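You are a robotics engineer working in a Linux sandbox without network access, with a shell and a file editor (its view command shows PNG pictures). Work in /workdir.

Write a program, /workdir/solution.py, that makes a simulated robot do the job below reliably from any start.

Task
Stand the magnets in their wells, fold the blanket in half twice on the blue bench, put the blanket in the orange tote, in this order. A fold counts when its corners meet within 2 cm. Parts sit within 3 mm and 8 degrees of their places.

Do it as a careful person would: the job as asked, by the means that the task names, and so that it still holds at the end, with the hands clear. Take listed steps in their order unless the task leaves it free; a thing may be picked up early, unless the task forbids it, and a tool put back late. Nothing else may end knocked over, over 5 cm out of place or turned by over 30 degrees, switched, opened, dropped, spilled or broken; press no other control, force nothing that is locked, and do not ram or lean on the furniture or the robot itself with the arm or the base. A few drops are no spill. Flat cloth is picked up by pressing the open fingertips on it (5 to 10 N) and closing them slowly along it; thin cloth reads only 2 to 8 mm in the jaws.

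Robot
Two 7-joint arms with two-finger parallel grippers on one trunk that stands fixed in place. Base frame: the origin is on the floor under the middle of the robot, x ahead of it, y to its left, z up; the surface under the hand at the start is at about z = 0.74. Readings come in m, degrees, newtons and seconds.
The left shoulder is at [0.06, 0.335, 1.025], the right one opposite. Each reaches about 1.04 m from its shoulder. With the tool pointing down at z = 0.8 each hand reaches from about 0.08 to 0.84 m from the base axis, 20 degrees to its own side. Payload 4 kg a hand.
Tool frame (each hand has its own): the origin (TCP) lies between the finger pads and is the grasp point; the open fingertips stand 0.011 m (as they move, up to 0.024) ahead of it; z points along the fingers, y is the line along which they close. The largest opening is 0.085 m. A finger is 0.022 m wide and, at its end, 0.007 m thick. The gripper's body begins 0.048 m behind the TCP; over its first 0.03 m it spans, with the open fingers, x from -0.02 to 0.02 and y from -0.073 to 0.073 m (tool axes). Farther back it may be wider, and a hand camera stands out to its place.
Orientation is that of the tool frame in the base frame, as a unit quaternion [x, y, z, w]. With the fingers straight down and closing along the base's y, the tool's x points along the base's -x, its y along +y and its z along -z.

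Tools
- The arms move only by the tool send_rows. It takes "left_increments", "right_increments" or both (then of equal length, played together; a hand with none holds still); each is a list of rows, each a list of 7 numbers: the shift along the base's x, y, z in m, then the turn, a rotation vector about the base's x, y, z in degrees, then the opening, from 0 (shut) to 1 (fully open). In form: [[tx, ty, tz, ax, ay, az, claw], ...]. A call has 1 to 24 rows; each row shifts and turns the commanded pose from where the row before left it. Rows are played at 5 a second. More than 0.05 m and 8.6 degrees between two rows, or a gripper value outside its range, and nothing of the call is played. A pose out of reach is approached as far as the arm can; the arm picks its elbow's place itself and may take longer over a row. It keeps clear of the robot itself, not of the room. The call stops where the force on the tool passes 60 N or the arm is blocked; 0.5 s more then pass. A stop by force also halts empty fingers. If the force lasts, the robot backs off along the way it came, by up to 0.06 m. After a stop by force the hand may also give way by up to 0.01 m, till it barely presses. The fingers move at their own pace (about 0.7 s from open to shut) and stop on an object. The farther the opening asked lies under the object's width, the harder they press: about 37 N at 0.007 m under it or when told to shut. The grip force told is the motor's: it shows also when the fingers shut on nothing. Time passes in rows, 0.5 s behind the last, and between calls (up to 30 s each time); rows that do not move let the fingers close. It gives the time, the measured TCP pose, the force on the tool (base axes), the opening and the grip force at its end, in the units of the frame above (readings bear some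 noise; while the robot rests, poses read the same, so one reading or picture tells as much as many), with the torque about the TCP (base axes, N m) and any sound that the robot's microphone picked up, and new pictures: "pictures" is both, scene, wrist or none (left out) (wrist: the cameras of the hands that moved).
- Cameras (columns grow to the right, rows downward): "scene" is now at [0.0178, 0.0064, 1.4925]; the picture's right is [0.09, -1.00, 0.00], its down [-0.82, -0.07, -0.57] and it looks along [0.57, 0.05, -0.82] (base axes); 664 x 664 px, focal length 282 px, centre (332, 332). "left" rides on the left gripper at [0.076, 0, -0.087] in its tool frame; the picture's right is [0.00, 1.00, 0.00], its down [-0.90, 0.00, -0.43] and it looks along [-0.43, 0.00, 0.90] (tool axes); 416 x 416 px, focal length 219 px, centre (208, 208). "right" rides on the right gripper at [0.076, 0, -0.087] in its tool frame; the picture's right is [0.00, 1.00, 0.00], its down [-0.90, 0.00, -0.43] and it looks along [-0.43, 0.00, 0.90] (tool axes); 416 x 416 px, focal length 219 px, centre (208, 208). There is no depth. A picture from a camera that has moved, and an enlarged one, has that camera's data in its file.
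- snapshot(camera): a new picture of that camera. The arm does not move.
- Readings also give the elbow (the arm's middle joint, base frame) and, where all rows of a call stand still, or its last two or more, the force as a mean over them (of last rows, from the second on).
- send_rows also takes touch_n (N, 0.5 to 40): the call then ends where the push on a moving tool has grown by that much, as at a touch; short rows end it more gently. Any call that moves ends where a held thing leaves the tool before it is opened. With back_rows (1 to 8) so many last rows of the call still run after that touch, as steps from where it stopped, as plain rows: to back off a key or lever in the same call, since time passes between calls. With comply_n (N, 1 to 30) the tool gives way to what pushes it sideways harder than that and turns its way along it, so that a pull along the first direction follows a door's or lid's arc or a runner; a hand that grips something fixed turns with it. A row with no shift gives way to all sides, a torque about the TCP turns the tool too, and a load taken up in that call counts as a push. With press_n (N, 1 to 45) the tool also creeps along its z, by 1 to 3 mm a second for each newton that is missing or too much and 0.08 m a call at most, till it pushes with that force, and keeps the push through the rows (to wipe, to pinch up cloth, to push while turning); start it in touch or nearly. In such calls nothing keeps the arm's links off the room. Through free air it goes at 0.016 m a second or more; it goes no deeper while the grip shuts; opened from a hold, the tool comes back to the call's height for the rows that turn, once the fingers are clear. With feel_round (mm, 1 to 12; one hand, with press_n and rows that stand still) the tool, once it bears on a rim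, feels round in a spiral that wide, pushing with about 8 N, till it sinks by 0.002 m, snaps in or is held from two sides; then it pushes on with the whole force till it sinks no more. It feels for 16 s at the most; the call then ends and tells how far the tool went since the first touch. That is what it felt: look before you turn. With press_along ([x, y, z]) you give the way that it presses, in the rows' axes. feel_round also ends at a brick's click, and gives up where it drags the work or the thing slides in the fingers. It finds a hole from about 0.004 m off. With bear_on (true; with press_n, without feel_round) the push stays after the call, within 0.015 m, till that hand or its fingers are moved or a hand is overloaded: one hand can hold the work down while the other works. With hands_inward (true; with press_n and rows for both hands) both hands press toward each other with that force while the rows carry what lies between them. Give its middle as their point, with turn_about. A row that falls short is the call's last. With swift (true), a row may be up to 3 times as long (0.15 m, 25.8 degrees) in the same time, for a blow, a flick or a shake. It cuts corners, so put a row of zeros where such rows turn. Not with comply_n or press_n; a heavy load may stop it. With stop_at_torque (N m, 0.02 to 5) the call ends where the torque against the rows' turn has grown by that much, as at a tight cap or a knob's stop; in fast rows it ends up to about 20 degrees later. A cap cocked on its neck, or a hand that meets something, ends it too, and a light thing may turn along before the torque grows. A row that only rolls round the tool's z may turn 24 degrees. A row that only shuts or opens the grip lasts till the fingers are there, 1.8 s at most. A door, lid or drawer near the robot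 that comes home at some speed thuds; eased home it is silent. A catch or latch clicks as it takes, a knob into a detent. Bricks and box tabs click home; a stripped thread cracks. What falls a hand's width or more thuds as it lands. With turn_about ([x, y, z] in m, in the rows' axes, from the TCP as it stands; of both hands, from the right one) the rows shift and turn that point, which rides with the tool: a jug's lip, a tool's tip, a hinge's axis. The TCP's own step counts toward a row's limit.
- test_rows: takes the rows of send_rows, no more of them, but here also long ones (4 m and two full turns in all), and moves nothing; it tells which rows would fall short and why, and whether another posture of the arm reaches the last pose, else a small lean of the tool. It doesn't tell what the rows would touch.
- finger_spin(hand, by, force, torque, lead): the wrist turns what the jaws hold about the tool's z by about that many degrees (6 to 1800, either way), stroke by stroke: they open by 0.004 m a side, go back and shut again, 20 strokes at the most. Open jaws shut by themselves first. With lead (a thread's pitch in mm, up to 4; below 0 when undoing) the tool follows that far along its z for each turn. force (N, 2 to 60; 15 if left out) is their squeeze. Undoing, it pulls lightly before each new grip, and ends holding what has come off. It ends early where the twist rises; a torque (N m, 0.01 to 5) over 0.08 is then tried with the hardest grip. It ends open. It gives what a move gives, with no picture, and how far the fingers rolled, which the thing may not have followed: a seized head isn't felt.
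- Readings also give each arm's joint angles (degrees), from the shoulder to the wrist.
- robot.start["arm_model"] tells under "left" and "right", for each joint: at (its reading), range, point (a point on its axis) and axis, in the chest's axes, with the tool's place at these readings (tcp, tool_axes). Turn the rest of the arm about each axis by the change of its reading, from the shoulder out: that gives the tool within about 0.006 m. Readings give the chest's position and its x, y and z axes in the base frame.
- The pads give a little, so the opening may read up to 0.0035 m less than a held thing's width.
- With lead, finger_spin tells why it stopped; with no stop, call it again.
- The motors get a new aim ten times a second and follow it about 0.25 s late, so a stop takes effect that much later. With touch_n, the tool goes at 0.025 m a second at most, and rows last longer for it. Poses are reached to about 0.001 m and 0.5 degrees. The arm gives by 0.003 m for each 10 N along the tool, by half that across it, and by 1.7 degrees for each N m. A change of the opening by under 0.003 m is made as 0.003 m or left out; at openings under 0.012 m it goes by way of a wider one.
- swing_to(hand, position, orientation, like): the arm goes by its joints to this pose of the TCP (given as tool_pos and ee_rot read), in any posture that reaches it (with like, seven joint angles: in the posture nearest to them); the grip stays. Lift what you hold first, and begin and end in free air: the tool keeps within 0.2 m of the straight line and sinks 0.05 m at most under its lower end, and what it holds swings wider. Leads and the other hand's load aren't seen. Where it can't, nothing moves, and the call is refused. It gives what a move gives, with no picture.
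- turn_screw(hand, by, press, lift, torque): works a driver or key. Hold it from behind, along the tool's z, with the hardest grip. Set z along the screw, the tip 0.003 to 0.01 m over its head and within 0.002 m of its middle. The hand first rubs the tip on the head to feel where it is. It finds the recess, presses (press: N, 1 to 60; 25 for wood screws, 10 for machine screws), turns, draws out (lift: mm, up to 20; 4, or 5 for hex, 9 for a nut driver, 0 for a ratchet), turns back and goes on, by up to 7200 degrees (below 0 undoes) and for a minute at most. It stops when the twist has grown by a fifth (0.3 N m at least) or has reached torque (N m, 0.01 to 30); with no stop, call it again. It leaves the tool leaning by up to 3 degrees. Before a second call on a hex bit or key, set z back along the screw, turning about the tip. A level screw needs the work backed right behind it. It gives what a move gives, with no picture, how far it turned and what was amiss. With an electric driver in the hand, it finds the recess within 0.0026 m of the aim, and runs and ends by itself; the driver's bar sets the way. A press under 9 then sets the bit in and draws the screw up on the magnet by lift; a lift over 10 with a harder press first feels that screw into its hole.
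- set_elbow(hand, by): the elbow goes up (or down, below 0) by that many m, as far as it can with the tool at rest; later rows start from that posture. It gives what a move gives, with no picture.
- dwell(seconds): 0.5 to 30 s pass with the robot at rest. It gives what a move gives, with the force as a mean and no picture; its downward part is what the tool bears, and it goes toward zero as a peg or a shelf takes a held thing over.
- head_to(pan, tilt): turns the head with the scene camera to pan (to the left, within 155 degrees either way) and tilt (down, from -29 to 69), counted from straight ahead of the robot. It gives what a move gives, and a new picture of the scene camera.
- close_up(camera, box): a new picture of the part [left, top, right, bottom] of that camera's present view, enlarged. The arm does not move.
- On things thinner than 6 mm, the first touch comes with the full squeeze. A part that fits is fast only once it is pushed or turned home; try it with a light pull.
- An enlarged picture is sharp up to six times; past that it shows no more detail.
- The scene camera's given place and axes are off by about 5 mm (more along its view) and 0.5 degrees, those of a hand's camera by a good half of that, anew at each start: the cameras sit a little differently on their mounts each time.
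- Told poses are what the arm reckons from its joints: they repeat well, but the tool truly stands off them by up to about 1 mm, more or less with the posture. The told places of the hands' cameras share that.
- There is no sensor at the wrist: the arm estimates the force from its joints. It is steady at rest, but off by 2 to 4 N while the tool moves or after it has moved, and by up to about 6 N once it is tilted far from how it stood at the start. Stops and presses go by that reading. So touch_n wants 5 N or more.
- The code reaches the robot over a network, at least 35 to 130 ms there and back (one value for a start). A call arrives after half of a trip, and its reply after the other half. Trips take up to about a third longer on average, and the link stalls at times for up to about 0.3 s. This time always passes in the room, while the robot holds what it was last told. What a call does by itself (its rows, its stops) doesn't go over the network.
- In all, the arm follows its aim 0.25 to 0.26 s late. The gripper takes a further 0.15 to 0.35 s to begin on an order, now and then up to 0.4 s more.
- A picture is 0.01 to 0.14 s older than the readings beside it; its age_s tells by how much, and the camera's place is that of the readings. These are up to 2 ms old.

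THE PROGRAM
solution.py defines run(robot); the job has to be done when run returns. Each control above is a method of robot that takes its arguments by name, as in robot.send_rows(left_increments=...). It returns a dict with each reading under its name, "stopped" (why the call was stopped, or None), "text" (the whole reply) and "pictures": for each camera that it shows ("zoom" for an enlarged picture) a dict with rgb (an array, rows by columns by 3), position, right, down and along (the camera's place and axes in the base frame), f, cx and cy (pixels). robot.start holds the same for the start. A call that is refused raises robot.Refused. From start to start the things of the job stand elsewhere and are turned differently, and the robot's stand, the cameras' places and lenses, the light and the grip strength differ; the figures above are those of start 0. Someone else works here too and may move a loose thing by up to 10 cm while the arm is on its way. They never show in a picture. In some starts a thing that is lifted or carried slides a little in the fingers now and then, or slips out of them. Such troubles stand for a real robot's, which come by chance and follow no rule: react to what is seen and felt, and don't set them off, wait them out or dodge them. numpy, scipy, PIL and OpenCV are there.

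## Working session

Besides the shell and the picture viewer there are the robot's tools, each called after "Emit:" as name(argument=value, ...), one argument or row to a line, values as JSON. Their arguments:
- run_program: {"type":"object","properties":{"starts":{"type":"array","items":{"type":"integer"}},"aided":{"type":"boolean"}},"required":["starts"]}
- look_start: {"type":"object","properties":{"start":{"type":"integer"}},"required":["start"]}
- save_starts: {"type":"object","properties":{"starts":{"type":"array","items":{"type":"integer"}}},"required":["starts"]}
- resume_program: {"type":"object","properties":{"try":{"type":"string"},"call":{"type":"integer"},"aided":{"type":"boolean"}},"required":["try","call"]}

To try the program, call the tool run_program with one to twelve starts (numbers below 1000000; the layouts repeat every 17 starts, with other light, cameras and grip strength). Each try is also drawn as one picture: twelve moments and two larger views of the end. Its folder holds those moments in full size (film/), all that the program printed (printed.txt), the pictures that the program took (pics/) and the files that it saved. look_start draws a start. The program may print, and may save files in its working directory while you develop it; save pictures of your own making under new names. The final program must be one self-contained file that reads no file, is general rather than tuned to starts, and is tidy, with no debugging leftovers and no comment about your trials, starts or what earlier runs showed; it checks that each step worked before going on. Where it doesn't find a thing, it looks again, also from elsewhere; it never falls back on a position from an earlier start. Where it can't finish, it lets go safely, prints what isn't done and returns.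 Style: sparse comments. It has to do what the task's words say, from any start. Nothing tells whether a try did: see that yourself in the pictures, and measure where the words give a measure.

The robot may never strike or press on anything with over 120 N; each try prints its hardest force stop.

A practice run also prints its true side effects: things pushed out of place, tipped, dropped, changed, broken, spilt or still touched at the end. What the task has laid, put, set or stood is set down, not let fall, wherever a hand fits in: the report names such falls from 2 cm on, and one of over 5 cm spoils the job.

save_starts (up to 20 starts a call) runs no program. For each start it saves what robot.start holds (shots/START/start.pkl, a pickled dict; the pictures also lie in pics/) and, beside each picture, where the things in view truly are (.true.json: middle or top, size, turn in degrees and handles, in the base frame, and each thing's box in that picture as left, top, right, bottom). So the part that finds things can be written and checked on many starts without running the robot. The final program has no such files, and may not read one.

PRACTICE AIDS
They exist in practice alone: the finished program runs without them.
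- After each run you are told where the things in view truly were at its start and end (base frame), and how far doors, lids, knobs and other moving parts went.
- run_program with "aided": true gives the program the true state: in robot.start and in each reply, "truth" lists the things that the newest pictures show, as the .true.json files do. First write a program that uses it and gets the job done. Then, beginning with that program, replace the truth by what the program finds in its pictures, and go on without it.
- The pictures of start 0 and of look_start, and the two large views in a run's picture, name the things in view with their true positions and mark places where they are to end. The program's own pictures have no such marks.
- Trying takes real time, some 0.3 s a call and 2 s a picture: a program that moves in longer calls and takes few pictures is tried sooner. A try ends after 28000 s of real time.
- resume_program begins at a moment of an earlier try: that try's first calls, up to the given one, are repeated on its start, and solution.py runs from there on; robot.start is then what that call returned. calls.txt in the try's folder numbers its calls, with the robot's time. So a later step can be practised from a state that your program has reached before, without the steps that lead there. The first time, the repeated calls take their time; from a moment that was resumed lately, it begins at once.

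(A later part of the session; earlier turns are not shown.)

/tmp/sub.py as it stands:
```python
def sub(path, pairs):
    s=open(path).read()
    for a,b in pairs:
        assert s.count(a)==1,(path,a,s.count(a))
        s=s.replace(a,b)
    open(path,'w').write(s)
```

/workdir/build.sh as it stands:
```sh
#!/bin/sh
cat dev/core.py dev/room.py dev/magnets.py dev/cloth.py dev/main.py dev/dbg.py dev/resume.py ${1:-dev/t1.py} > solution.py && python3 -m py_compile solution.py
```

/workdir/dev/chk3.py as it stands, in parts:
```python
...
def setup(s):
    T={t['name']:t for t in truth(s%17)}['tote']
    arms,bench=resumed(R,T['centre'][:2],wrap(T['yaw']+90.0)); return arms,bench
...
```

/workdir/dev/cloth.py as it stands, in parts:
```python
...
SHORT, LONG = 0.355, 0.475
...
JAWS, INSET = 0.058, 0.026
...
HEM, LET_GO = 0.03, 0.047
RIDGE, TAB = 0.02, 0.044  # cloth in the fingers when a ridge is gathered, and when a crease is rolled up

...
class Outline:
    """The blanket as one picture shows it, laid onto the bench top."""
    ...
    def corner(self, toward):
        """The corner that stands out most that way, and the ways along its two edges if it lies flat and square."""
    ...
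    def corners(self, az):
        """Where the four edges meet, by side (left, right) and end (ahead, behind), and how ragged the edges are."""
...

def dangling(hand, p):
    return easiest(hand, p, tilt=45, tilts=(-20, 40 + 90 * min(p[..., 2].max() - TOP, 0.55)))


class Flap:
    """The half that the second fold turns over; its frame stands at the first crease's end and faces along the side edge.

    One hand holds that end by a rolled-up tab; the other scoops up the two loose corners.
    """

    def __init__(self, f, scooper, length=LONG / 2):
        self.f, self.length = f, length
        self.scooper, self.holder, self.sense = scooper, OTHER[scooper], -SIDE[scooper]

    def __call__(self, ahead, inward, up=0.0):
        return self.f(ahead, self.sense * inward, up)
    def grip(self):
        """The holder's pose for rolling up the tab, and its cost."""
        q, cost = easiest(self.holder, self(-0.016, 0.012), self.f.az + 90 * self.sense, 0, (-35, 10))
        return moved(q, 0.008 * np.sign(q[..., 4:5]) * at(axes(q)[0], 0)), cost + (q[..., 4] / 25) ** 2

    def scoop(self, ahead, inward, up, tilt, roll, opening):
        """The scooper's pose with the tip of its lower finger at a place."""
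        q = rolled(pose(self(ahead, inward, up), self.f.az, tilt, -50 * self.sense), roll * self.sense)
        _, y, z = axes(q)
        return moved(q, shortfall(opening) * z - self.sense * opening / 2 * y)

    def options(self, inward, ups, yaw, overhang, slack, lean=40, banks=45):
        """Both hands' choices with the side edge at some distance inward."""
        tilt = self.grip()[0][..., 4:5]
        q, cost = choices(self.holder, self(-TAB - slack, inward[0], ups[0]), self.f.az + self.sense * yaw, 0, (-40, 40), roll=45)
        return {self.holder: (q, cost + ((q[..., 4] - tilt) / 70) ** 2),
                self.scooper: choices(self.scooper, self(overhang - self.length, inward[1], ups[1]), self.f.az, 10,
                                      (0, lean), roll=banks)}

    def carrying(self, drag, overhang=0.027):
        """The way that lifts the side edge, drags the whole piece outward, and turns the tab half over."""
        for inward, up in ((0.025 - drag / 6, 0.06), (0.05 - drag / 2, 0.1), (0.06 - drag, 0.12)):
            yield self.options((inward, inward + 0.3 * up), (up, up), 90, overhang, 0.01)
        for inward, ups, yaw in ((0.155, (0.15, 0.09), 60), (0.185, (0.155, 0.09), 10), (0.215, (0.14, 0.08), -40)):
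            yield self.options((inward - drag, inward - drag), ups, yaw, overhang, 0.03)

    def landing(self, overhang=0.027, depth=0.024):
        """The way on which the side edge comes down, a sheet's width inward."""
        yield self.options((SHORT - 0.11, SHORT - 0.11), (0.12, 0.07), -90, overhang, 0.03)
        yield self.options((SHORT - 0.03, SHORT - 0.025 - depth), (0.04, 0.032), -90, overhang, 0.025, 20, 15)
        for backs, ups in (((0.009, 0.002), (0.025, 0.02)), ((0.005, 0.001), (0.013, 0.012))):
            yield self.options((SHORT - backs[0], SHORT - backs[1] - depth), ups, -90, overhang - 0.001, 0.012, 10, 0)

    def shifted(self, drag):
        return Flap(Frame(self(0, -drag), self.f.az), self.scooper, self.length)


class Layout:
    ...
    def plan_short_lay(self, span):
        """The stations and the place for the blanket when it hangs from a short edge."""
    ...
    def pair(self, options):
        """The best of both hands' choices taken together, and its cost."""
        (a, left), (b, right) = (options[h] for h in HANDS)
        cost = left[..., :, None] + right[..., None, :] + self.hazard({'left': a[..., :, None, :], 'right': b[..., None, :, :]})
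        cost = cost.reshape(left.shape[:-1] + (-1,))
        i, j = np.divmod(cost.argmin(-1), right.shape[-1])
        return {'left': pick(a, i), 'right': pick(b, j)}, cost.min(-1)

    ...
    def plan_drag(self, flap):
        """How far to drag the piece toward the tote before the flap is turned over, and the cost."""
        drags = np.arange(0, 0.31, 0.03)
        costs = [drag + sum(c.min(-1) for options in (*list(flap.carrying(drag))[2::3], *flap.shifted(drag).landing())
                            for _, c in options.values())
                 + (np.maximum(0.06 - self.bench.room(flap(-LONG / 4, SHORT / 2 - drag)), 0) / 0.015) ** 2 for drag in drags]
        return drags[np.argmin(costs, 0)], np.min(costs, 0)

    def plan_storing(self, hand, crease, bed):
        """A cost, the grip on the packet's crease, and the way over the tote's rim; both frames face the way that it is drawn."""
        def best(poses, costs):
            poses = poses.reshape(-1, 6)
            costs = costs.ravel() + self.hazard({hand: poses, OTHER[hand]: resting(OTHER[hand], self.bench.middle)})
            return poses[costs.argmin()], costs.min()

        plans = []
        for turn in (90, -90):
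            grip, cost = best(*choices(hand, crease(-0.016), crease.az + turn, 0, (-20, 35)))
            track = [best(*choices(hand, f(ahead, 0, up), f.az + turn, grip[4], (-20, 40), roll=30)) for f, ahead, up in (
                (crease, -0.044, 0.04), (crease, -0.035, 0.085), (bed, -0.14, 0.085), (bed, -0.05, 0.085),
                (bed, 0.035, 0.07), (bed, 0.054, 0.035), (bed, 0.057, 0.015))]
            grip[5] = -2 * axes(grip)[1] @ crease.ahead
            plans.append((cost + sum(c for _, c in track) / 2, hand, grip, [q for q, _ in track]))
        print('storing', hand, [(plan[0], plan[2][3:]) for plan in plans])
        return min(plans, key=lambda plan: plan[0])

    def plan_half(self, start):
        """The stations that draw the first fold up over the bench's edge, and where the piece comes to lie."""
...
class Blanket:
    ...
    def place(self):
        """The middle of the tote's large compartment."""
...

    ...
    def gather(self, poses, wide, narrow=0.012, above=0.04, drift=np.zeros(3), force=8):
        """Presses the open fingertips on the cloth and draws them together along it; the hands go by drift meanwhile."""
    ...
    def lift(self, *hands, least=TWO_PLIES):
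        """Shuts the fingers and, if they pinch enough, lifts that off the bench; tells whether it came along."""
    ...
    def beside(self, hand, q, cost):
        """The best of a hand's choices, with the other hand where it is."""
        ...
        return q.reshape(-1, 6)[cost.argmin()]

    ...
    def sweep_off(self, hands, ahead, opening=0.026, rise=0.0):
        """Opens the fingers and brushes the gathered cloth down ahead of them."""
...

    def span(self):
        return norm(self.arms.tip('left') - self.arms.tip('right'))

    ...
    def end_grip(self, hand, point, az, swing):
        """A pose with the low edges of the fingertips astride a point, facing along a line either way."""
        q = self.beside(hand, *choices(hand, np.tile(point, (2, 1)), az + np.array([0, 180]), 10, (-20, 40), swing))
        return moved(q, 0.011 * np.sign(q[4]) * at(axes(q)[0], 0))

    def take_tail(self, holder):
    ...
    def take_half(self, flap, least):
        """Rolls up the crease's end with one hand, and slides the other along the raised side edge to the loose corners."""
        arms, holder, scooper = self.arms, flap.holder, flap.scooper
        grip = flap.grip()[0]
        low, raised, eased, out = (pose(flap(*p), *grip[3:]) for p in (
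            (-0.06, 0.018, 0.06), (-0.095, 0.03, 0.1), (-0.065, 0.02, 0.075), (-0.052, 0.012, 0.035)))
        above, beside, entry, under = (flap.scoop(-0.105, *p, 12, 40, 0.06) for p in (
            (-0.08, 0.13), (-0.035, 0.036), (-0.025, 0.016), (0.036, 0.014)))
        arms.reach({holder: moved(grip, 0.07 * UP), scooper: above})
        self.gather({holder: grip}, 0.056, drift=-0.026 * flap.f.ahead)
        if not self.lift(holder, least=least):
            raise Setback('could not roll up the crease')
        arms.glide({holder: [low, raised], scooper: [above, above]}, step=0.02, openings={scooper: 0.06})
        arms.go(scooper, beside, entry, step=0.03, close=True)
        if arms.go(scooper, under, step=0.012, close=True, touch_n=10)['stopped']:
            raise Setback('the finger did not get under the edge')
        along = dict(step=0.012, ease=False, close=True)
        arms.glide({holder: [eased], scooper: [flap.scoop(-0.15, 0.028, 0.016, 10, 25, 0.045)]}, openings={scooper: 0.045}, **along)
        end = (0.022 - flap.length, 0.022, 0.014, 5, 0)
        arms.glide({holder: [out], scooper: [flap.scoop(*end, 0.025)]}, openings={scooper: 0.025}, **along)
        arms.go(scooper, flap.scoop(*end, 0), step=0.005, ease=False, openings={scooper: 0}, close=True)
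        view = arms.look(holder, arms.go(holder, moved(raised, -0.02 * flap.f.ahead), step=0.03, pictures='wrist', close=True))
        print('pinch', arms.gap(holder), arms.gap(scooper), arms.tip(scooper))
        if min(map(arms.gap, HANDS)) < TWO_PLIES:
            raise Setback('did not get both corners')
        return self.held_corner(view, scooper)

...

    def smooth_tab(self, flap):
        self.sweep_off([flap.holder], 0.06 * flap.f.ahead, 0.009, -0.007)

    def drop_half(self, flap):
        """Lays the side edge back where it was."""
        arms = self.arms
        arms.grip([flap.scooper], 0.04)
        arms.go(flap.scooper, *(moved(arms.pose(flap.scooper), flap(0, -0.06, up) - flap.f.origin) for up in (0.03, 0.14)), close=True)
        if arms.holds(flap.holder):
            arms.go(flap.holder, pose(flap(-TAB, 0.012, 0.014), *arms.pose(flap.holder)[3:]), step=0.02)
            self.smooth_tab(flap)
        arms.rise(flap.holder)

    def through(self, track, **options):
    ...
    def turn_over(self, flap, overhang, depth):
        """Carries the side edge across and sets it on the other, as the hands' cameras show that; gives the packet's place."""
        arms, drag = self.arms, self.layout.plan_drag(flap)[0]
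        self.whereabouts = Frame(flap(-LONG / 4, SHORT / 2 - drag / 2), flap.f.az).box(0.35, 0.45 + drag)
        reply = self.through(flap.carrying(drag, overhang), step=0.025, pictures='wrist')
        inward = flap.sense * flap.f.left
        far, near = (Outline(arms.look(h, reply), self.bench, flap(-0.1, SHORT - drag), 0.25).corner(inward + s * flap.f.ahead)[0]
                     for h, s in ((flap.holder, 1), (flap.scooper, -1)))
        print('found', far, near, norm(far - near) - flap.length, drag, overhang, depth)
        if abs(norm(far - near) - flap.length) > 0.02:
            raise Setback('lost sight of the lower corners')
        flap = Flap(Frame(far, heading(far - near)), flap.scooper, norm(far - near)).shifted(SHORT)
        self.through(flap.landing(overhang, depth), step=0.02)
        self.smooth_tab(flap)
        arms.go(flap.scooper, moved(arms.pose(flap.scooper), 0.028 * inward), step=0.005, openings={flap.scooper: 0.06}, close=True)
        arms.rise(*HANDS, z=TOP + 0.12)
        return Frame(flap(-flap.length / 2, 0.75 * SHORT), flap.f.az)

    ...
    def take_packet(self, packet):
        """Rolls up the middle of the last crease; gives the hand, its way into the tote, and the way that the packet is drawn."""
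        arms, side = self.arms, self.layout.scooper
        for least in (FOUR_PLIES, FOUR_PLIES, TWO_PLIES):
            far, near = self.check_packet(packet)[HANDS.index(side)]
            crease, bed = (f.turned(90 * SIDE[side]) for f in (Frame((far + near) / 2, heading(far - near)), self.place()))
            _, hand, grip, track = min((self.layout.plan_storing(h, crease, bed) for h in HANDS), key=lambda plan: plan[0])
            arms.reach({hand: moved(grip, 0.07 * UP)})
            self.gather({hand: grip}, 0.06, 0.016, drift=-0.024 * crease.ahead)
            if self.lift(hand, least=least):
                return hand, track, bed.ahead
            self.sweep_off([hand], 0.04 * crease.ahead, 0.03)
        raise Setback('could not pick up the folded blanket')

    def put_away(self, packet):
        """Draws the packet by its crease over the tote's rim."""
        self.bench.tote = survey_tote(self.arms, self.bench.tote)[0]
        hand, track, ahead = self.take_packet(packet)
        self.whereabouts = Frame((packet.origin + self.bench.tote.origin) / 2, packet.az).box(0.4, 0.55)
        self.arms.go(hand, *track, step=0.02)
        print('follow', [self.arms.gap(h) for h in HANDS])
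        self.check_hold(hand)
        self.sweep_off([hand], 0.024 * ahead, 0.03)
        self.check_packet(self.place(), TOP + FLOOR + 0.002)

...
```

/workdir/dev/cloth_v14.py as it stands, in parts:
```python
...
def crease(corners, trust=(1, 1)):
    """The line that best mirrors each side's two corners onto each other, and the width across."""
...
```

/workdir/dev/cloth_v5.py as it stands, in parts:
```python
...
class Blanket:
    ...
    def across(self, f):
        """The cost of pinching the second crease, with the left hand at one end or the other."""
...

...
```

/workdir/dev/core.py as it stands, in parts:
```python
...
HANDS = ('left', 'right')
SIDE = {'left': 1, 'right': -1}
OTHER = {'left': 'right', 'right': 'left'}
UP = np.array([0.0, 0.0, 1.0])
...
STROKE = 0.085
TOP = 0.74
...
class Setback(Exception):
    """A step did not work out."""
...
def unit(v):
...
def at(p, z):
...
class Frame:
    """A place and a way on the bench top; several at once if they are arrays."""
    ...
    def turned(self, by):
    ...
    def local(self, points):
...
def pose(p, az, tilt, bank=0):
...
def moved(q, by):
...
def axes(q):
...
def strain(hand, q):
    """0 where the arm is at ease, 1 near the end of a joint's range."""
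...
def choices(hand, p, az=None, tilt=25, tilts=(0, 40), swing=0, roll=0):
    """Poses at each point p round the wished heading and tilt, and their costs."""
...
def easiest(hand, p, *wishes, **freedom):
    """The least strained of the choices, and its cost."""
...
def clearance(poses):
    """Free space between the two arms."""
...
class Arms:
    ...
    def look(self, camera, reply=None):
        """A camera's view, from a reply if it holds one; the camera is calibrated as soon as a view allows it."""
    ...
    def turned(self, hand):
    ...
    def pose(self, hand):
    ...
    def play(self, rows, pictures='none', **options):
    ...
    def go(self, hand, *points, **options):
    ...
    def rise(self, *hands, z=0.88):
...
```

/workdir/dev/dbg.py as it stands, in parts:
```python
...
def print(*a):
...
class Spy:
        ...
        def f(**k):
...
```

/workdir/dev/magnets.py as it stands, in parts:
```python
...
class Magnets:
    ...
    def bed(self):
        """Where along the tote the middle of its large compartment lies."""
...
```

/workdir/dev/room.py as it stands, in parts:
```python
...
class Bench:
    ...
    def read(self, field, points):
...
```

```bash
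cd /workdir; a=runs/082_start75/pics; b=runs/082_start70/pics; python3 dev/mont.py v/a.png 4 400 $a/273_right.png $a/274_zoom.png $a/275_zoom.png $a/288_zoom.png $b/262_zoom.png $b/263_zoom.png $b/276_zoom.png $b/277_zoom.png
```

```text
(no output)
```

View /workdir/v/a.png

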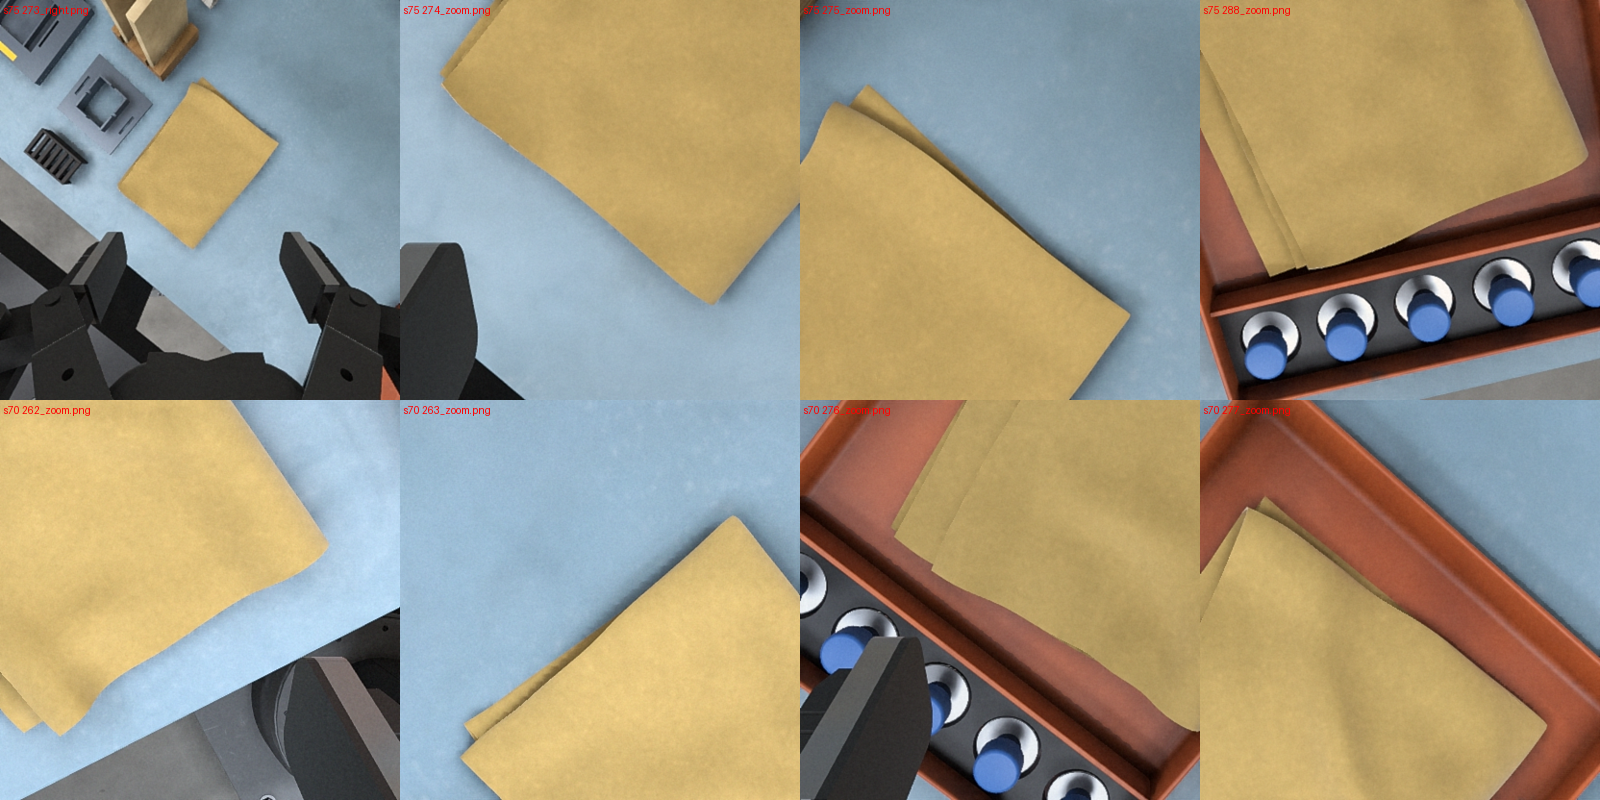

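```bash
cd /workdir; cat dev/t29.py dev/t31.py | cut -c1-220; sed -n 1,60p dev/t32.py | cut -c1-220
```

```text
def run(robot):
    robot = Spy(robot)
    try:
        arms, bench = resumed(robot)
        b = Blanket(arms, bench, 0.0275)
        arms.reach({}, 'both')
        c = robot.corners(); mid = c.mean(0)
        def pts(far):
            cs = sorted(c, key=lambda p: p[0])[2:] if far else sorted(c, key=lambda p: p[0])[:2]
            cs = sorted(cs, key=lambda p: -p[1])
            out = {}
            for h, p in zip(HANDS, cs):
                inward = unit(np.sign(at(mid - p, 0)))
                az = heading(inward) + 180 * far
                tilt = (20 if h == 'left' else 35) if far else 0
                q = pose(at(p, TOP) + 0.031 * inward, az, tilt)
                out[h] = moved(q, 0.011 * at(axes(q)[0], 0))
            return out
        def report(name, t0):
            print('RESULT', name, round(arms.now['time'] - t0, 1), [(arms.gap(h), arms.now[h + '_grasp_force']) for h in HANDS])
        for name, far in (('B', 0), ('B', 1), ('B', 2)):
            g = pts(far) if far < 2 else b.layout.astride(Frame(at(mid, TOP), 0.0), SHORT)[0]
            arms.reach({h: moved(q, 0.07 * UP) for h, q in g.items()})
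            b.gather(g, 0.044); t0 = arms.now['time']
            if name == 'A':
                arms.play({h: [[0, 0, 0.003, 0, 0, 0, arms.claw[h]]] for h in HANDS})
                arms.grip(HANDS, 0)
            else:
                for h in HANDS: arms.claw[h] = 0
                arms.play({h: [[0, 0, 0.007, 0, 0, 0, 0.012 / STROKE], [0] * 6 + [0.012 / STROKE], [0] * 7, [0] * 7] for h in HANDS})
            report(name, t0)
            b.lift(*HANDS); report(name + ' lifted', t0)
            arms.grip(HANDS, 0.05); arms.rise(*HANDS, z=0.82)
    except Exception:
        print(_tb.format_exc())

def run(robot):
    robot = Spy(robot); robot.cap = KKK
    try:
        arms = Arms(robot)
        for hand in HANDS: arms.swing(hand, arms.rest_pose(hand))
        for hand in HANDS: arms.look(hand)
        tote = survey_tote(arms, sight_tote(arms))[0]
        b = Blanket(arms, survey_bench(arms, tote), 0.0275)
        n = int(robot.start['pictures']['scene']['rgb'].sum())
        for k in range(9):
            b.variant = [(0.03, 0.012), (0.036, 0.036, 0.012)][(n + k) % 2]
            corners = b.unfold()
            print('STAGE flat', arms.now['time'])
            try:
                corners, sign = b.fold_once(corners)
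                print('STAGE half', arms.now['time'])
                packet = b.fold_again(corners, sign)
                g = Frame(packet.origin, packet.az + 90 - 90 * sign)
                state(robot, arms, 'RES fold2', g)
                b.measure = lambda f, l, w, z=TOP + 0.002: Blanket.inspect(b, f.box(l + 0.08, w + 0.08), z).corners(f.az)[0]
                f = b.take_packet(packet, sign)
                b.take_along(trail(packet, sign, SHORT / 2, ROLL, 0.04, drag=0.1))
                b.sweep_off(0.03 * sign * f.ahead, 0.035, 0.02)
                state(robot, arms, 'RES again', g)
                b.put_away(packet, sign)
                state(robot, arms, 'RES tote', g)
                print('STAGE done', arms.now['time'])
                return
            except Setback as setback:
                print('SETBACK', setback, arms.now['time'])
                b.put_down()
            b.__dict__.pop('measure', None)
    except Exception:
        print(_tb.format_exc())
        robot.cap = 1e9
        robot.snapshot(camera='scene')

def posed(p, y, z):
    x, az = np.cross(y, z), heading(y) + 90
    return pose(p, wrap(az), np.degrees(np.arctan2((z * way(az)).sum(-1), (x * way(az)).sum(-1))), np.degrees(np.arcsin(y[..., 2])))

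def scoop(point, az, tilt, bank, opening, roll=0):
    x, y, z = axes(pose(point, az, tilt, bank))
    y = y * math.cos(math.radians(roll)) + x * math.sin(math.radians(roll))
    return posed(point + shortfall(opening) * z - opening / 2 * y, y, z)

def slide(arms, poses, openings, step=0.012):
    """like glide with changing opening for the right hand"""
    track = arms.route(poses, step)
    rows = {}
    for h, q in track.items():
        turn = Rotation.concatenate([arms.turned(h), rotation(q[1:])])
        place = q[:, :3] - turn.apply([0, 0, TIP])
        steps = np.c_[np.diff(place, axis=0), (turn[1:] * turn[:-1].inv()).as_rotvec(degrees=True)]
        claw = np.linspace(arms.claw[h], openings.get(h, arms.claw[h] * STROKE) / STROKE, len(steps) + 1)[1:]
        arms.claw[h] = float(claw[-1])
        rows[h] = np.c_[steps, claw]
    print('room', arms.room(track).min())
    return arms.play(rows)

def run(robot):
    robot = Spy(robot)
    try:
        arms, bench = resumed(robot, (0.62, -0.065))
        b = Blanket(arms, bench, 0.0275)
        arms.reach({}, 'both')
        q = pose([0.555, 0.44, TOP], -90, 0)
        arms.reach({'left': moved(q, 0.05 * UP)})
        arms.go('left', moved(q, -0.008 * UP))
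        press = dict(press_n=6, press_along=[0, 0, -1])
        arms.play({'left': [[0] * 6 + [1]] * 3 + [[0, 0.012, 0, 0, 0, 0, 1]] * 8}, **press)
        arms.rise('left')
        arms.reach({}, 'both')
        mid = robot.corners().mean(0) + [0.115, 0, 0]
        (Kl, Pl), (K, P) = b.measure(Frame(at(mid, TOP), 0.0), LONG / 2, SHORT)
        e = Frame(K, heading(K - P)); L = norm(K - P)
        A, B = 'left', 'right'
        bank, wide = -50, 0.05
        grip = pose(e(-0.016, 0.012), e.az + 90, 0)
        arms.reach({A: moved(grip, 0.07 * UP)})
        b.gather({A: grip}, 0.056, 0.012, drift=-0.026 * e.ahead)
        print('lift', b.lift(A))
        arms.room = lambda track: np.ones(99)
        hold = lambda a, l, u: pose(e(a, l, u), e.az + 90, 0)
        arms.go(A, hold(-0.06, 0.018, 0.06), hold(-0.095, 0.03, 0.1), step=0.02)
        print('c', mm(robot.corners()))
        wide = 0.06
        arms.claw[B] = wide / STROKE
        start = scoop(e(-0.105, -0.025, 0.016), e.az, 12, bank, wide, 40)
        arms.go(B, moved(start, 0.1 * UP - 0.03 * e.left), moved(start, 0.02 * UP - 0.01 * e.left), start)
        arms.go(B, scoop(e(-0.105, 0.036, 0.014), e.az, 12, bank, wide, 40), step=0.012)
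        print('c', mm(robot.corners()))
        slide(arms, {A: [hold(-0.062, 0.02, 0.075)], B: [scoop(e(-0.15, 0.028, 0.016), e.az, 10, bank, 0.045, 25)]}, {B: 0.045})
        print('c', mm(robot.corners()))
        slide(arms, {A: [hold(-0.04, 0.012, 0.035)], B: [scoop(e(0.018 - L, 0.022, 0.014), e.az, 5, bank, 0.025, 5)]}, {B: 0.025})
        print('c', mm(robot.corners()))
```

```bash
cd /workdir; cp dev/cloth.py dev/cloth_v082.py; cat dev/sub.py; cat > /tmp/e1.py <<'EOF'
exec(open('dev/sub.py').read())
sub('dev/cloth.py', [
('''RIDGE, TAB = 0.02, 0.044  # cloth in the fingers when a ridge is gathered, and when a crease is rolled up''',
 '''RIDGE = 0.02  # cloth in the fingers on each side of a gathered ridge'''),
('''    One hand holds that end by a rolled-up tab; the other scoops up the two loose corners.''',
 '''    One hand pinches that end, where the plies are joined; the other scoops up the two loose corners.'''),
('''        """The holder's pose for rolling up the tab, and its cost."""
        q, cost = easiest(self.holder, self(-0.016, 0.012), self.f.az + 90 * self.sense, 0, (-35, 10))
        return moved(q, 0.008 * np.sign(q[..., 4:5]) * at(axes(q)[0], 0)), cost + (q[..., 4] / 25) ** 2
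''', '''        """The holder's pose for the pinch, and its cost."""
        q, cost = easiest(self.holder, self(-0.008, INSET), self.f.az, 0, (-20, 35))
        return on_edge(q, 0.006), cost + (q[..., 4] / 40) ** 2

    def hold(self, ahead, inward, up, tilt, yaw=0):
        return easiest(self.holder, self(ahead, inward, up), self.f.az + self.sense * yaw, tilt, (-35, 45), roll=30)[0]
'''),
('''        tilt = self.grip()[0][..., 4:5]
        q, cost = choices(self.holder, self(-TAB - slack, inward[0], ups[0]), self.f.az + self.sense * yaw, 0, (-40, 40), roll=45)
        return {self.holder: (q, cost + ((q[..., 4] - tilt) / 70) ** 2),
''', '''        return {self.holder: choices(self.holder, self(-0.012 - slack, inward[0], ups[0]), self.f.az + self.sense * yaw, 0,
                                     (-40, 40), roll=banks),
'''),
('''        """The way that lifts the side edge, drags the whole piece outward, and turns the tab half over."""
        for inward, up in ((0.025 - drag / 6, 0.06), (0.05 - drag / 2, 0.1), (0.06 - drag, 0.12)):
            yield self.options((inward, inward + 0.3 * up), (up, up), 90, overhang, 0.01)
        for inward, ups, yaw in ((0.155, (0.15, 0.09), 60), (0.185, (0.155, 0.09), 10), (0.215, (0.14, 0.08), -40)):
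            yield self.options((inward - drag, inward - drag), ups, yaw, overhang, 0.03)
''', '''        """The way that lifts the side edge, drags the whole piece outward, and takes the edge half across."""
        for inward, up, yaw in ((0.025 - drag / 6, 0.06, 60), (0.05 - drag / 2, 0.1, 40), (0.06 - drag, 0.12, 20)):
            yield self.options((inward + 0.3 * up + 0.02, inward + 0.3 * up), (up, up), yaw, overhang, 0.012)
        for inward, ups in ((0.155, (0.11, 0.09)), (0.185, (0.11, 0.09)), (0.215, (0.1, 0.08))):
            yield self.options((inward - drag, inward - drag), ups, 0, overhang, 0.015)
'''),
('''        yield self.options((SHORT - 0.11, SHORT - 0.11), (0.12, 0.07), -90, overhang, 0.03)
        yield self.options((SHORT - 0.03, SHORT - 0.025 - depth), (0.04, 0.032), -90, overhang, 0.025, 20, 15)
        for backs, ups in (((0.009, 0.002), (0.025, 0.02)), ((0.005, 0.001), (0.013, 0.012))):
            yield self.options((SHORT - backs[0], SHORT - backs[1] - depth), ups, -90, overhang - 0.001, 0.012, 10, 0)
''', '''        yield self.options((SHORT - 0.12, SHORT - 0.11), (0.08, 0.07), 0, overhang, 0.015)
        yield self.options((SHORT - 0.068, SHORT - 0.025 - depth), (0.035, 0.032), 0, overhang, 0.01, 20, 15)
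        for back, up in ((0.002, 0.02), (0.001, 0.012)):
            yield self.options((SHORT - back - 0.045, SHORT - back - depth), (up, up), 0, overhang - 0.001, 0.002, 10, 0)
'''),
('''def dangling(hand, p):''', '''def on_edge(q, by=0.011):
    """A leaning pose, moved so that the low edges of the fingertips come toward where their middles were."""
    return moved(q, by * np.sign(q[..., 4:5]) * at(axes(q)[0], 0))


def dangling(hand, p):'''),
('''        q = self.beside(hand, *choices(hand, np.tile(point, (2, 1)), az + np.array([0, 180]), 10, (-20, 40), swing))
        return moved(q, 0.011 * np.sign(q[4]) * at(axes(q)[0], 0))
''', '''        return on_edge(self.beside(hand, *choices(hand, np.tile(point, (2, 1)), az + np.array([0, 180]), 10, (-20, 40), swing)))
'''),
('''        for turn in (90, -90):
            grip, cost = best(*choices(hand, crease(-0.016), crease.az + turn, 0, (-20, 35)))
            track = [best(*choices(hand, f(ahead, 0, up), f.az + turn, grip[4], (-20, 40), roll=30)) for f, ahead, up in (
                (crease, -0.044, 0.04), (crease, -0.035, 0.085), (bed, -0.14, 0.085), (bed, -0.05, 0.085),
                (bed, 0.035, 0.07), (bed, 0.054, 0.035), (bed, 0.057, 0.015))]
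            grip[5] = -2 * axes(grip)[1] @ crease.ahead
            plans.append((cost + sum(c for _, c in track) / 2, hand, grip, [q for q, _ in track]))
''', '''        for turn in (0, 180):
            grip, cost = best(*choices(hand, crease(-0.01), crease.az + turn, 0, (-25, 25)))
            track = [best(*choices(hand, f(ahead, 0, up), f.az + turn, grip[4], (-30, 40), roll=roll)) for f, ahead, up, roll in (
                (crease, -0.01, 0.04, 15), (crease, 0, 0.085, 30), (bed, -0.14, 0.085, 30), (bed, -0.05, 0.085, 30),
                (bed, 0.05, 0.07, 30), (bed, 0.072, 0.035, 15), (bed, 0.076, 0.012, 0))]
            plans.append((cost + sum(c for _, c in track) / 2, hand, on_edge(grip, 0.004), [q for q, _ in track]))
'''),
('''        """Rolls up the crease's end with one hand, and slides the other along the raised side edge to the loose corners."""''',
 '''        """Lifts the crease's end with one hand, and slides the other along the raised side edge to the loose corners."""'''),
('''        low, raised, eased, out = (pose(flap(*p), *grip[3:]) for p in (
            (-0.06, 0.018, 0.06), (-0.095, 0.03, 0.1), (-0.065, 0.02, 0.075), (-0.052, 0.012, 0.035)))
''', '''        low, raised, eased, out = (flap.hold(*p, grip[4] + lean) for *p, lean in (
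            (-0.03, 0.042, 0.07, 15), (-0.082, 0.045, 0.125, 30), (-0.042, 0.042, 0.09, 20), (-0.022, 0.04, 0.04, 10)))
'''),
('''        self.gather({holder: grip}, 0.056, drift=-0.026 * flap.f.ahead)
        if not self.lift(holder, least=least):
            raise Setback('could not roll up the crease')
''', '''        self.gather({holder: grip}, 0.042, drift=0.015 * flap.inward)
        if not self.lift(holder, least=least):
            raise Setback('could not pinch the crease')
'''),
('''arms.go(holder, moved(raised, -0.02 * flap.f.ahead), step=0.03, pictures='wrist', close=True))''',
 '''arms.go(holder, flap.hold(-0.1, 0.045, 0.1, 0, 75), step=0.03, pictures='wrist', close=True))'''),
('''        self.scooper, self.holder, self.sense = scooper, OTHER[scooper], -SIDE[scooper]
''', '''        self.scooper, self.holder, self.sense = scooper, OTHER[scooper], -SIDE[scooper]
        self.inward = self.sense * f.left
'''),
('''    def smooth_tab(self, flap):
        self.sweep_off([flap.holder], 0.06 * flap.f.ahead, 0.009, -0.007)
''', '''    def brush(self, hand, along, aside=np.zeros(3)):
        """Opens the fingers, and wipes what they held flat with the one behind it."""
        q = self.arms.pose(hand)
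        low = at(q, TOP + 0.008 + 0.00018 * abs(q[4]))
        self.arms.go(hand, moved(q, 0.02 * unit(along)), step=0.005, ease=False, openings={hand: 0.04}, close=True)
        self.arms.go(hand, *(moved(low, d) for d in (0.55 * along + aside / 3, along + aside, along + aside + 0.04 * UP)),
                     step=0.015, ease=False, close=True)
'''),
('''            arms.go(flap.holder, pose(flap(-TAB, 0.012, 0.014), *arms.pose(flap.holder)[3:]), step=0.02)
            self.smooth_tab(flap)
''', '''            arms.go(flap.holder, at(moved(flap.grip()[0], 0.018 * flap.inward), TOP + 0.012), step=0.02)
            self.brush(flap.holder, -0.07 * flap.inward)
'''),
('''        inward = flap.sense * flap.f.left
        far, near = (Outline(arms.look(h, reply), self.bench, flap(-0.1, SHORT - drag), 0.25).corner(inward + s * flap.f.ahead)[0]''',
'''        far, near = (Outline(arms.look(h, reply), self.bench, flap(-0.1, SHORT - drag), 0.25).corner(flap.inward + s * flap.f.ahead)[0]'''),
('''        self.smooth_tab(flap)
        arms.go(flap.scooper, moved(arms.pose(flap.scooper), 0.028 * inward), step=0.005, openings={flap.scooper: 0.06}, close=True)
''', '''        self.brush(flap.holder, 0.07 * flap.inward)
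        self.brush(flap.scooper, (0.034 + depth) * flap.inward, (0.003 - overhang) * flap.f.ahead)
'''),
('''        """Rolls up the middle of the last crease;''', '''        """Pinches the middle of the last crease;'''),
('''            self.gather({hand: grip}, 0.06, 0.016, drift=-0.024 * crease.ahead)
''', '''            self.gather({hand: grip}, 0.056, 0.02)
'''),
('''            self.sweep_off([hand], 0.04 * crease.ahead, 0.03)
        raise''', '''            self.flatten(hand)
        raise'''),
('''        self.sweep_off([hand], 0.024 * ahead, 0.03)
''', '''        self.flatten(hand)
'''),
('''    def span(self):''', '''    def flatten(self, hand):
        """Opens the fingers while they bear on the cloth, which draws a ridge out flat."""
        arms = self.arms
        arms.grip([hand], 0.02)
        widths = np.r_[np.full(4, 0.02), np.linspace(0.02, 0.052, 5)]
        arms.play({hand: np.c_[np.zeros((len(widths), 6)), widths / STROKE]}, press_n=4, press_along=[0, 0, -1])
        arms.claw[hand] = widths[-1] / STROKE
        arms.rise(hand, z=TOP + 0.08)

    def span(self):'''),
('''return hand, track, bed.ahead''', '''return hand, track'''),
('''        hand, track, ahead = self.take_packet(packet)''', '''        hand, track = self.take_packet(packet)'''),
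('''gives the hand, its way into the tote, and the way that the packet is drawn."""''', '''gives the hand and its way into the tote."""'''),
])
EOF
python3 /tmp/e1.py; grep -n "TAB\|smooth_tab" dev/cloth.py; sed -n 1,12p runs/079_start53/log.txt | cut -c1-150; sed -n 60,66p runs/079_start53/calls.txt; cat dev/chk8.py | head -40
```

```text
def sub(path, pairs):
    s=open(path).read()
    for a,b in pairs:
        assert s.count(a)==1,(path,a,s.count(a))
        s=s.replace(a,b)
    open(path,'w').write(s)
## rough [(476.4, 'left', 7.5), (1.4, 'right', 0.0)]
[1] send_rows reach t=187.6 real=10 scene+left | l [0.4346 0.6651 1.0593] F[-0.5, -1.0, 0.3] gap 0.0849 g0.0 q[-32   8  12  97  -4  50   4]
     c [[0.445, 0.477, 0.741], [0.434, 0.12, 0.741], [0.433, 0.114, 0.741], [0.441, 0.468, 0.741]] open 0.51 top 0.754
[2] send_rows reach t=192.4 real=19  | l [0.5553 0.439  0.7905] F[0.8, -1.6, -0.6] gap 0.0849 g0.3 q[-21  43 -14  91  13  48  92]
[3] send_rows  t=194.0 real=24  | l [0.5552 0.4407 0.7314] F[-0.5, -0.5, 0.2] gap 0.0849 g0.1 q[-20  48 -12  94  15  39  90]
[4] send_rows  t=196.7 real=42  | l [0.5568 0.5362 0.7285] F[1.8, -3.6, 5.6] gap 0.0856 g1.8 q[-31  51 -14  87  16  43 100]
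     c [[0.448, 0.571, 0.741], [0.435, 0.214, 0.741], [0.433, 0.208, 0.741], [0.443, 0.562, 0.741]] open 0.51 top 0.754
## room 0.5841044577813181
[5] send_rows rise t=198.8 real=51  | l [0.5553 0.5367 0.8769] F[1.7, -1.6, -1.6] gap 0.0849 g0.1 q[-33  39 -18  80  13  62 103]
[6] send_rows reach t=203.6 real=63 scene+left | l [0.4351 0.6653 1.0596] F[2.4, -0.9, -1.3] gap 0.0849 g0.0 q[-36   8   7  97  -2  50   3]
[7] send_rows reach<view_at<overlook<inspect<measure t=206.4 real=69 left | l [0.5154 0.3837 1.0645] F[1.8, -1.1, -1.2] gap 0.0849 g0.0 q[-13  16  -8 
## shift left None [0.9927 1.     0.9765]
60 177.1 s send_rows
61 179.6 s send_rows
62 183.4 s send_rows
63 187.6 s send_rows
64 192.4 s send_rows
65 194.0 s send_rows
66 196.7 s send_rows
exec(open('/workdir/dev/chk3.py').read().split("if __name__")[0])
for s,u,v in ((2,-.06,.19),(3,-.06,.28),(14,-.06,.31),(15,-.06,.38),(5,-.03,.39),(1,0,.37),(7,-.03,.44),(9,.03,.45)):
    arms,bench=setup(s); b=Blanket(arms,bench,0.0275); L=b.layout; tote=bench.tote
    print(s, L.scooper, L.picker, bench.front.az)
    t=time.time()
    side=L.scooper
    crease,bed=(f.turned(90*SIDE[side]) for f in (Frame(tote(u,v-0.087),tote.az), b.place()))
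    for h in HANDS: L.plan_storing(h,crease,bed)
    print(time.time()-t)
    # shed
    f=L.flaps; high=L.picker; low=OTHER[high]
    foot=f(0.29,SIDE[low]*0.25,0.09); hi=f(0.05,SIDE[high]*0.06,0.026); length=norm(foot-hi)+0.02
    out=unit(at(hi-foot,0))
    t=time.time()
    goals,cost=L.pair({low: choices(low, foot, heading(out), 35, (0, 50), 90), high: choices(high, foot + length * (0.35 * out + 0.94 * UP), None, 40, (0, 70), 45)})
    print('shed',length,cost,goals,clearance(goals),'%.1f'%(time.time()-t))
```

```bash
cd /workdir; cat > dev/chk9.py <<'EOF'
exec(open('/workdir/dev/chk3.py').read().split("if __name__")[0])
np.set_printoptions(precision=2, suppress=True, linewidth=200)
for s in (2,3,14,15,5,1,7,9):
    arms,bench=setup(s); b=Blanket(arms,bench,0.0275); L=b.layout; tote=bench.tote
    print('==',s, L.scooper, L.picker, bench.front.az)
    start=L.plan_short_lay(0.3)[1]
    stations,half=L.plan_half(start)
    flap=Flap(Frame(half(LONG/4,SIDE[L.scooper]*SHORT/2),half.az),L.scooper)
    grip,c=flap.grip(); drag=L.plan_drag(flap)[0]
    print('half',tote.local(half.origin),'grip',grip,c,'drag',drag)
    hs=[flap.hold(*p, grip[4] + lean) for *p, lean in ((-0.03, 0.042, 0.07, 15), (-0.082, 0.045, 0.125, 30), (-0.042, 0.042, 0.09, 20), (-0.022, 0.04, 0.04, 10))]+[flap.hold(-0.1, 0.045, 0.1, 0, 75)]
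    sc=[flap.scoop(-0.105,-0.08,0.13,12,40,0.06),flap.scoop(-0.105,0.036,0.014,12,40,0.06),flap.scoop(-0.15, 0.028, 0.016, 10, 25, 0.045),flap.scoop(-0.215,0.022,0.014,5,0,0.025),flap.scoop(-0.215,0.022,0.014,5,0,0.025)]
    print(' holds',[(q[4:].tolist(), round(float(strain('left',q)),1), int(1000*clearance({'left':q,'right':r}))) for q,r in zip(hs,sc)])
    out=[]
    for o in (*flap.carrying(drag), *flap.shifted(drag).landing()):
        g,c=L.pair(o); out.append((g['left'][4:].astype(int).tolist(),g['right'][4:].astype(int).tolist(),round(float(c),1),int(1000*clearance(g))))
    print(' carry',out)
    side=L.scooper; pk=flap.shifted(drag)
    crease,bed=(f.turned(90*SIDE[side]) for f in (Frame(pk(-LONG/4,SHORT/2),flap.f.az), b.place()))
    for h in HANDS: L.plan_storing(h,crease,bed)
EOF
python3 dev/chk9.py 2>&1 | cut -c1-420
```

```text
rough [(476.4, 'left', 7.5), (1.4, 'right', 0.0)]
== 2 right right 0.0
short [5.9, 8.2, 3.2]
half [0.5, 0.3, 0.1, 0.0, 0.0, 1.3, 0.0, 0.0]
half (-0.061249999999999916, 0.44000000000000045) grip [0.67 0.22 0.74 0.   0.   0.  ] 0.0 drag 0.27
 holds [([15.0, 0.0], 0.0, 56), ([25.0, 0.0], 0.0, -10), ([15.0, 0.0], 0.0, 9), ([5.0, 0.0], 0.0, 80), ([-5.0, 0.0], 0.0, 68)]
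 carry [([0, 0], [10, -15], 0.1, 69), ([0, 0], [10, -15], 0.1, 69), ([10, 0], [30, 0], 0.1, 83), ([10, 0], [20, 0], 0.1, 53), ([10, 0], [20, 0], 0.1, 53), ([10, 0], [20, 0], 0.0, 56), ([10, 0], [20, 0], 0.1, 53), ([10, 0], [20, 0], 0.1, 52), ([0, 0], [10, 0], 0.8, 35), ([0, 0], [10, 0], 0.8, 36)]
storing left [(0.34735941251298064, array([-90.,   0.,   0.])), (0.5672036046562681, array([ 90., -10.,   0.]))]
storing right [(0.492175855848457, array([-90., -25.,   0.])), (0.08342660681999811, array([90., 10.,  0.]))]
rough [(67.2, 'left', 7.5), (1.2, 'right', 0.0)]
== 3 right right 0.0
short [4.8, 4.9, 2.4]
half [0.5, 0.3, 0.1, 0.0, 0.0, 0.4, 0.0, 0.0]
half (-0.061249999999999916, 0.4500000000000005) grip [0.68 0.13 0.74 0.   5.   0.  ] 0.01953125 drag 0.24
 holds [([15.0, 0.0], 0.0, 56), ([25.0, 0.0], 0.0, -10), ([25.0, 0.0], 0.0, 0), ([15.0, 0.0], 0.0, 69), ([-5.0, 0.0], 0.0, 68)]
 carry [([0, 0], [20, 0], 0.0, 66), ([10, 0], [30, 0], 0.1, 71), ([0, 15], [10, 0], 0.1, 57), ([10, 0], [20, 0], 0.1, 53), ([10, 0], [20, 0], 0.1, 53), ([10, 0], [20, 0], 0.0, 56), ([10, 0], [20, 0], 0.1, 52), ([10, 0], [20, 0], 0.0, 62), ([0, 0], [10, 0], 0.5, 31), ([0, 0], [10, 0], 0.4, 35)]
storing left [(0.7854424858264518, array([-90.,   0.,   0.])), (2.717160838640546, array([ 90., -15.,   0.]))]
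storing right [(0.3073422550043427, array([-90., -20.,   0.])), (0.054755395051724734, array([90.,  0.,  0.]))]
rough [(6.2, 'left', 7.5), (1.1, 'right', 0.0)]
== 14 right right 0.0
short [4.5, 4.4, 2.1]
half [0.5, 0.3, 0.1, 0.0, 0.1, 0.3, 0.0, 0.0]
half (-0.061249999999999916, 0.44000000000000045) grip [0.68 0.07 0.74 0.   5.   0.  ] 0.028186172661983283 drag 0.18
 holds [([15.0, 0.0], 0.0, 56), ([25.0, 0.0], 0.0, -10), ([25.0, 0.0], 0.0, 0), ([15.0, 0.0], 0.0, 69), ([-5.0, 0.0], 0.0, 68)]
 carry [([0, 0], [20, 0], 0.1, 71), ([10, 0], [30, 0], 0.1, 81), ([0, 15], [10, 0], 0.1, 57), ([10, 0], [20, 0], 0.1, 53), ([10, 0], [20, 0], 0.1, 53), ([10, 0], [20, 0], 0.0, 56), ([10, 0], [20, 0], 0.1, 52), ([10, 0], [20, 0], 0.0, 62), ([0, 0], [10, 0], 0.5, 31), ([0, 0], [10, 0], 0.4, 35)]
storing left [(2.775156828862643, array([-90.,   0.,   0.])), (12.846307924585929, array([ 90., -15.,   0.]))]
storing right [(0.29988721709654464, array([-90., -20.,   0.])), (0.0251488603661516, array([90.,  0.,  0.]))]
rough [(2.7, 'left', 7.5), (0.9, 'right', 0.0)]
== 15 right right 0.0
short [4.4, 4.0, 1.9]
half [0.4, 0.3, 0.1, 0.0, 0.2, 0.3, 0.0, 0.0]
half (-0.061249999999999916, 0.46000000000000046) grip [ 0.68  0.04  0.74  0.   10.    0.  ] 0.078125 drag 0.15
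 holds [([25.0, 0.0], 0.0, 48), ([35.0, 0.0], 0.0, -11), ([25.0, 0.0], 0.0, 0), ([15.0, 0.0], 0.0, 69), ([-5.0, 0.0], 0.0, 68)]
 carry [([0, 15], [20, 0], 0.1, 56), ([-10, 15], [10, 0], 0.1, 68), ([0, 15], [10, 0], 0.1, 57), ([10, 0], [20, 0], 0.1, 53), ([10, 0], [20, 0], 0.1, 53), ([10, 0], [20, 0], 0.0, 56), ([10, 0], [20, 0], 0.1, 52), ([10, 0], [20, 0], 0.0, 62), ([0, 0], [10, 0], 0.5, 31), ([0, 0], [10, 0], 0.4, 35)]
storing left [(13.255427082364273, array([-90.,   0.,   0.])), (35.95225700658759, array([ 90., -15.,   0.]))]
storing right [(0.29674177377922, array([-90., -20.,   0.])), (0.02043329404923092, array([90.,  0.,  0.]))]
rough [(2.8, 'left', 7.5), (0.5, 'right', 0.0)]
== 5 right right 0.0
short [3.9, 3.2, 2.7]
half [0.5, 0.3, 0.2, 0.0, 0.0, 0.2, 0.0, 0.1]
half (-0.03125, 0.46000000000000046) grip [0.66 0.04 0.74 0.   5.   0.  ] 0.021022239949467753 drag 0.15
 holds [([15.0, 0.0], 0.0, 56), ([25.0, 0.0], 0.0, -10), ([25.0, 0.0], 0.0, 0), ([15.0, 0.0], 0.0, 69), ([-5.0, 0.0], 0.0, 68)]
 carry [([0, 0], [20, 0], 0.1, 83), ([10, 0], [30, 0], 0.1, 89), ([0, 15], [10, 0], 0.1, 57), ([10, 0], [20, 0], 0.0, 57), ([10, 0], [20, 0], 0.0, 57), ([0, 0], [20, 0], 0.0, 70), ([0, 0], [20, 0], 0.0, 56), ([10, 0], [20, 0], 0.0, 63), ([0, 0], [10, 0], 0.1, 44), ([0, 0], [10, 0], 0.1, 46)]
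storing left [(1.4691226853119215, array([-90.,   0.,   0.])), (10.79705952437093, array([ 90., -15.,   0.]))]
storing right [(0.3164812564803367, array([-90., -25.,   0.])), (0.0, array([90.,  0.,  0.]))]
rough [(2.8, 'left', 7.5), (0.2, 'right', 0.0)]
== 1 right right 0.0
short [3.9, 2.8, 4.5]
half [1.5, 0.3, 0.3, 0.0, 0.0, 0.1, 0.0, 0.4]
half (-0.0012499999999999734, 0.45000000000000046) grip [0.64 0.03 0.74 0.   5.   0.  ] 0.01953125 drag 0.12
 holds [([15.0, 0.0], 0.0, 56), ([25.0, 0.0], 0.0, -10), ([25.0, 0.0], 0.0, 0), ([15.0, 0.0], 0.0, 69), ([-5.0, 0.0], 0.0, 68)]
 carry [([0, 0], [20, 0], 0.0, 84), ([0, 0], [20, 0], 0.0, 81), ([10, 0], [20, 0], 0.0, 58), ([10, 0], [20, 0], 0.0, 57), ([0, 0], [20, 0], 0.0, 76), ([0, 0], [20, 0], 0.0, 68), ([0, 0], [20, 0], 0.0, 55), ([10, 0], [20, 0], 0.0, 61), ([5, 0], [10, 0], 0.1, 46), ([5, 0], [10, 0], 0.1, 49)]
storing left [(0.6764632290698424, array([-90.,   0.,   0.])), (2.0256885245701275, array([ 90., -15.,   0.]))]
storing right [(0.3981622658123334, array([-90., -25.,   0.])), (0.0, array([90.,  0.,  0.]))]
rough [(0.2, 'left', 0.0), (0.3, 'right', 0.0)]
== 7 right left 0.0
short [4.3, 2.7, 3.6]
half [0.7, 0.3, 0.3, 0.0, 1.5, 0.2, 0.0, 0.4]
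half (-0.0012499999999999734, 0.44000000000000045) grip [ 0.63 -0.18  0.74  0.   30.    0.  ] 0.7585763703355952 drag 0.0
 holds [([45.0, 0.0], 0.0, 40), ([45.0, 0.0], 0.0, -10), ([45.0, 0.0], 0.0, -15), ([35.0, 0.0], 0.0, 50), ([-25.0, 0.0], 0.0, 82)]
 carry [([-10, 15], [10, 0], 0.2, 54), ([0, 15], [20, 0], 0.1, 69), ([0, 15], [10, 0], 0.1, 57), ([10, 0], [20, 0], 0.1, 57), ([10, 0], [20, 0], 0.0, 57), ([10, 0], [20, 0], 0.0, 57), ([0, 0], [20, 0], 0.0, 77), ([0, 0], [20, 0], 0.0, 68), ([0, 0], [10, 0], 0.0, 51), ([0, 0], [10, 0], 0.0, 54)]
storing left [(118.07136746983471, array([-90.,   0.,   0.])), (244.7344330733435, array([ 90., -20.,   0.]))]
storing right [(0.18402162211134257, array([-90., -20.,   0.])), (0.04467559524438977, array([90.,  0.,  0.]))]
rough [(0.1, 'left', 0.0), (0.7, 'right', -7.5)]
== 9 right left 0.0
short [5.4, 2.5, 6.5]
half [3.0, 0.3, 0.4, 0.0, 2.2, 0.2, 0.0, 0.4]
half (0.028750000000000053, 0.44000000000000045) grip [ 0.61 -0.23  0.74  0.   35.    0.  ] 1.1196922994148268 drag 0.0
 holds [([45.0, 0.0], 0.0, 40), ([45.0, 0.0], 0.0, -10), ([45.0, 0.0], 0.0, -15), ([45.0, 0.0], 0.0, 31), ([-25.0, 0.0], 0.1, 82)]
 carry [([-20, 15], [0, 0], 0.3, 54), ([-10, 15], [10, 0], 0.3, 68), ([0, 15], [10, 0], 0.2, 57), ([10, 0], [20, 0], 0.1, 57), ([10, 0], [20, 0], 0.0, 57), ([10, 0], [20, 0], 0.0, 57), ([10, 0], [20, 0], 0.0, 57), ([0, 0], [20, 0], 0.0, 86), ([0, 0], [10, 0], 0.0, 59), ([0, 0], [10, 0], 0.0, 61)]
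storing left [(162.3264847195669, array([-90.,   0.,   0.])), (336.9340838152673, array([ 90., -25.,   0.]))]
storing right [(0.1178453185501972, array([-90., -20.,   0.])), (0.12727639664847634, array([90.,  0.,  0.]))]
```

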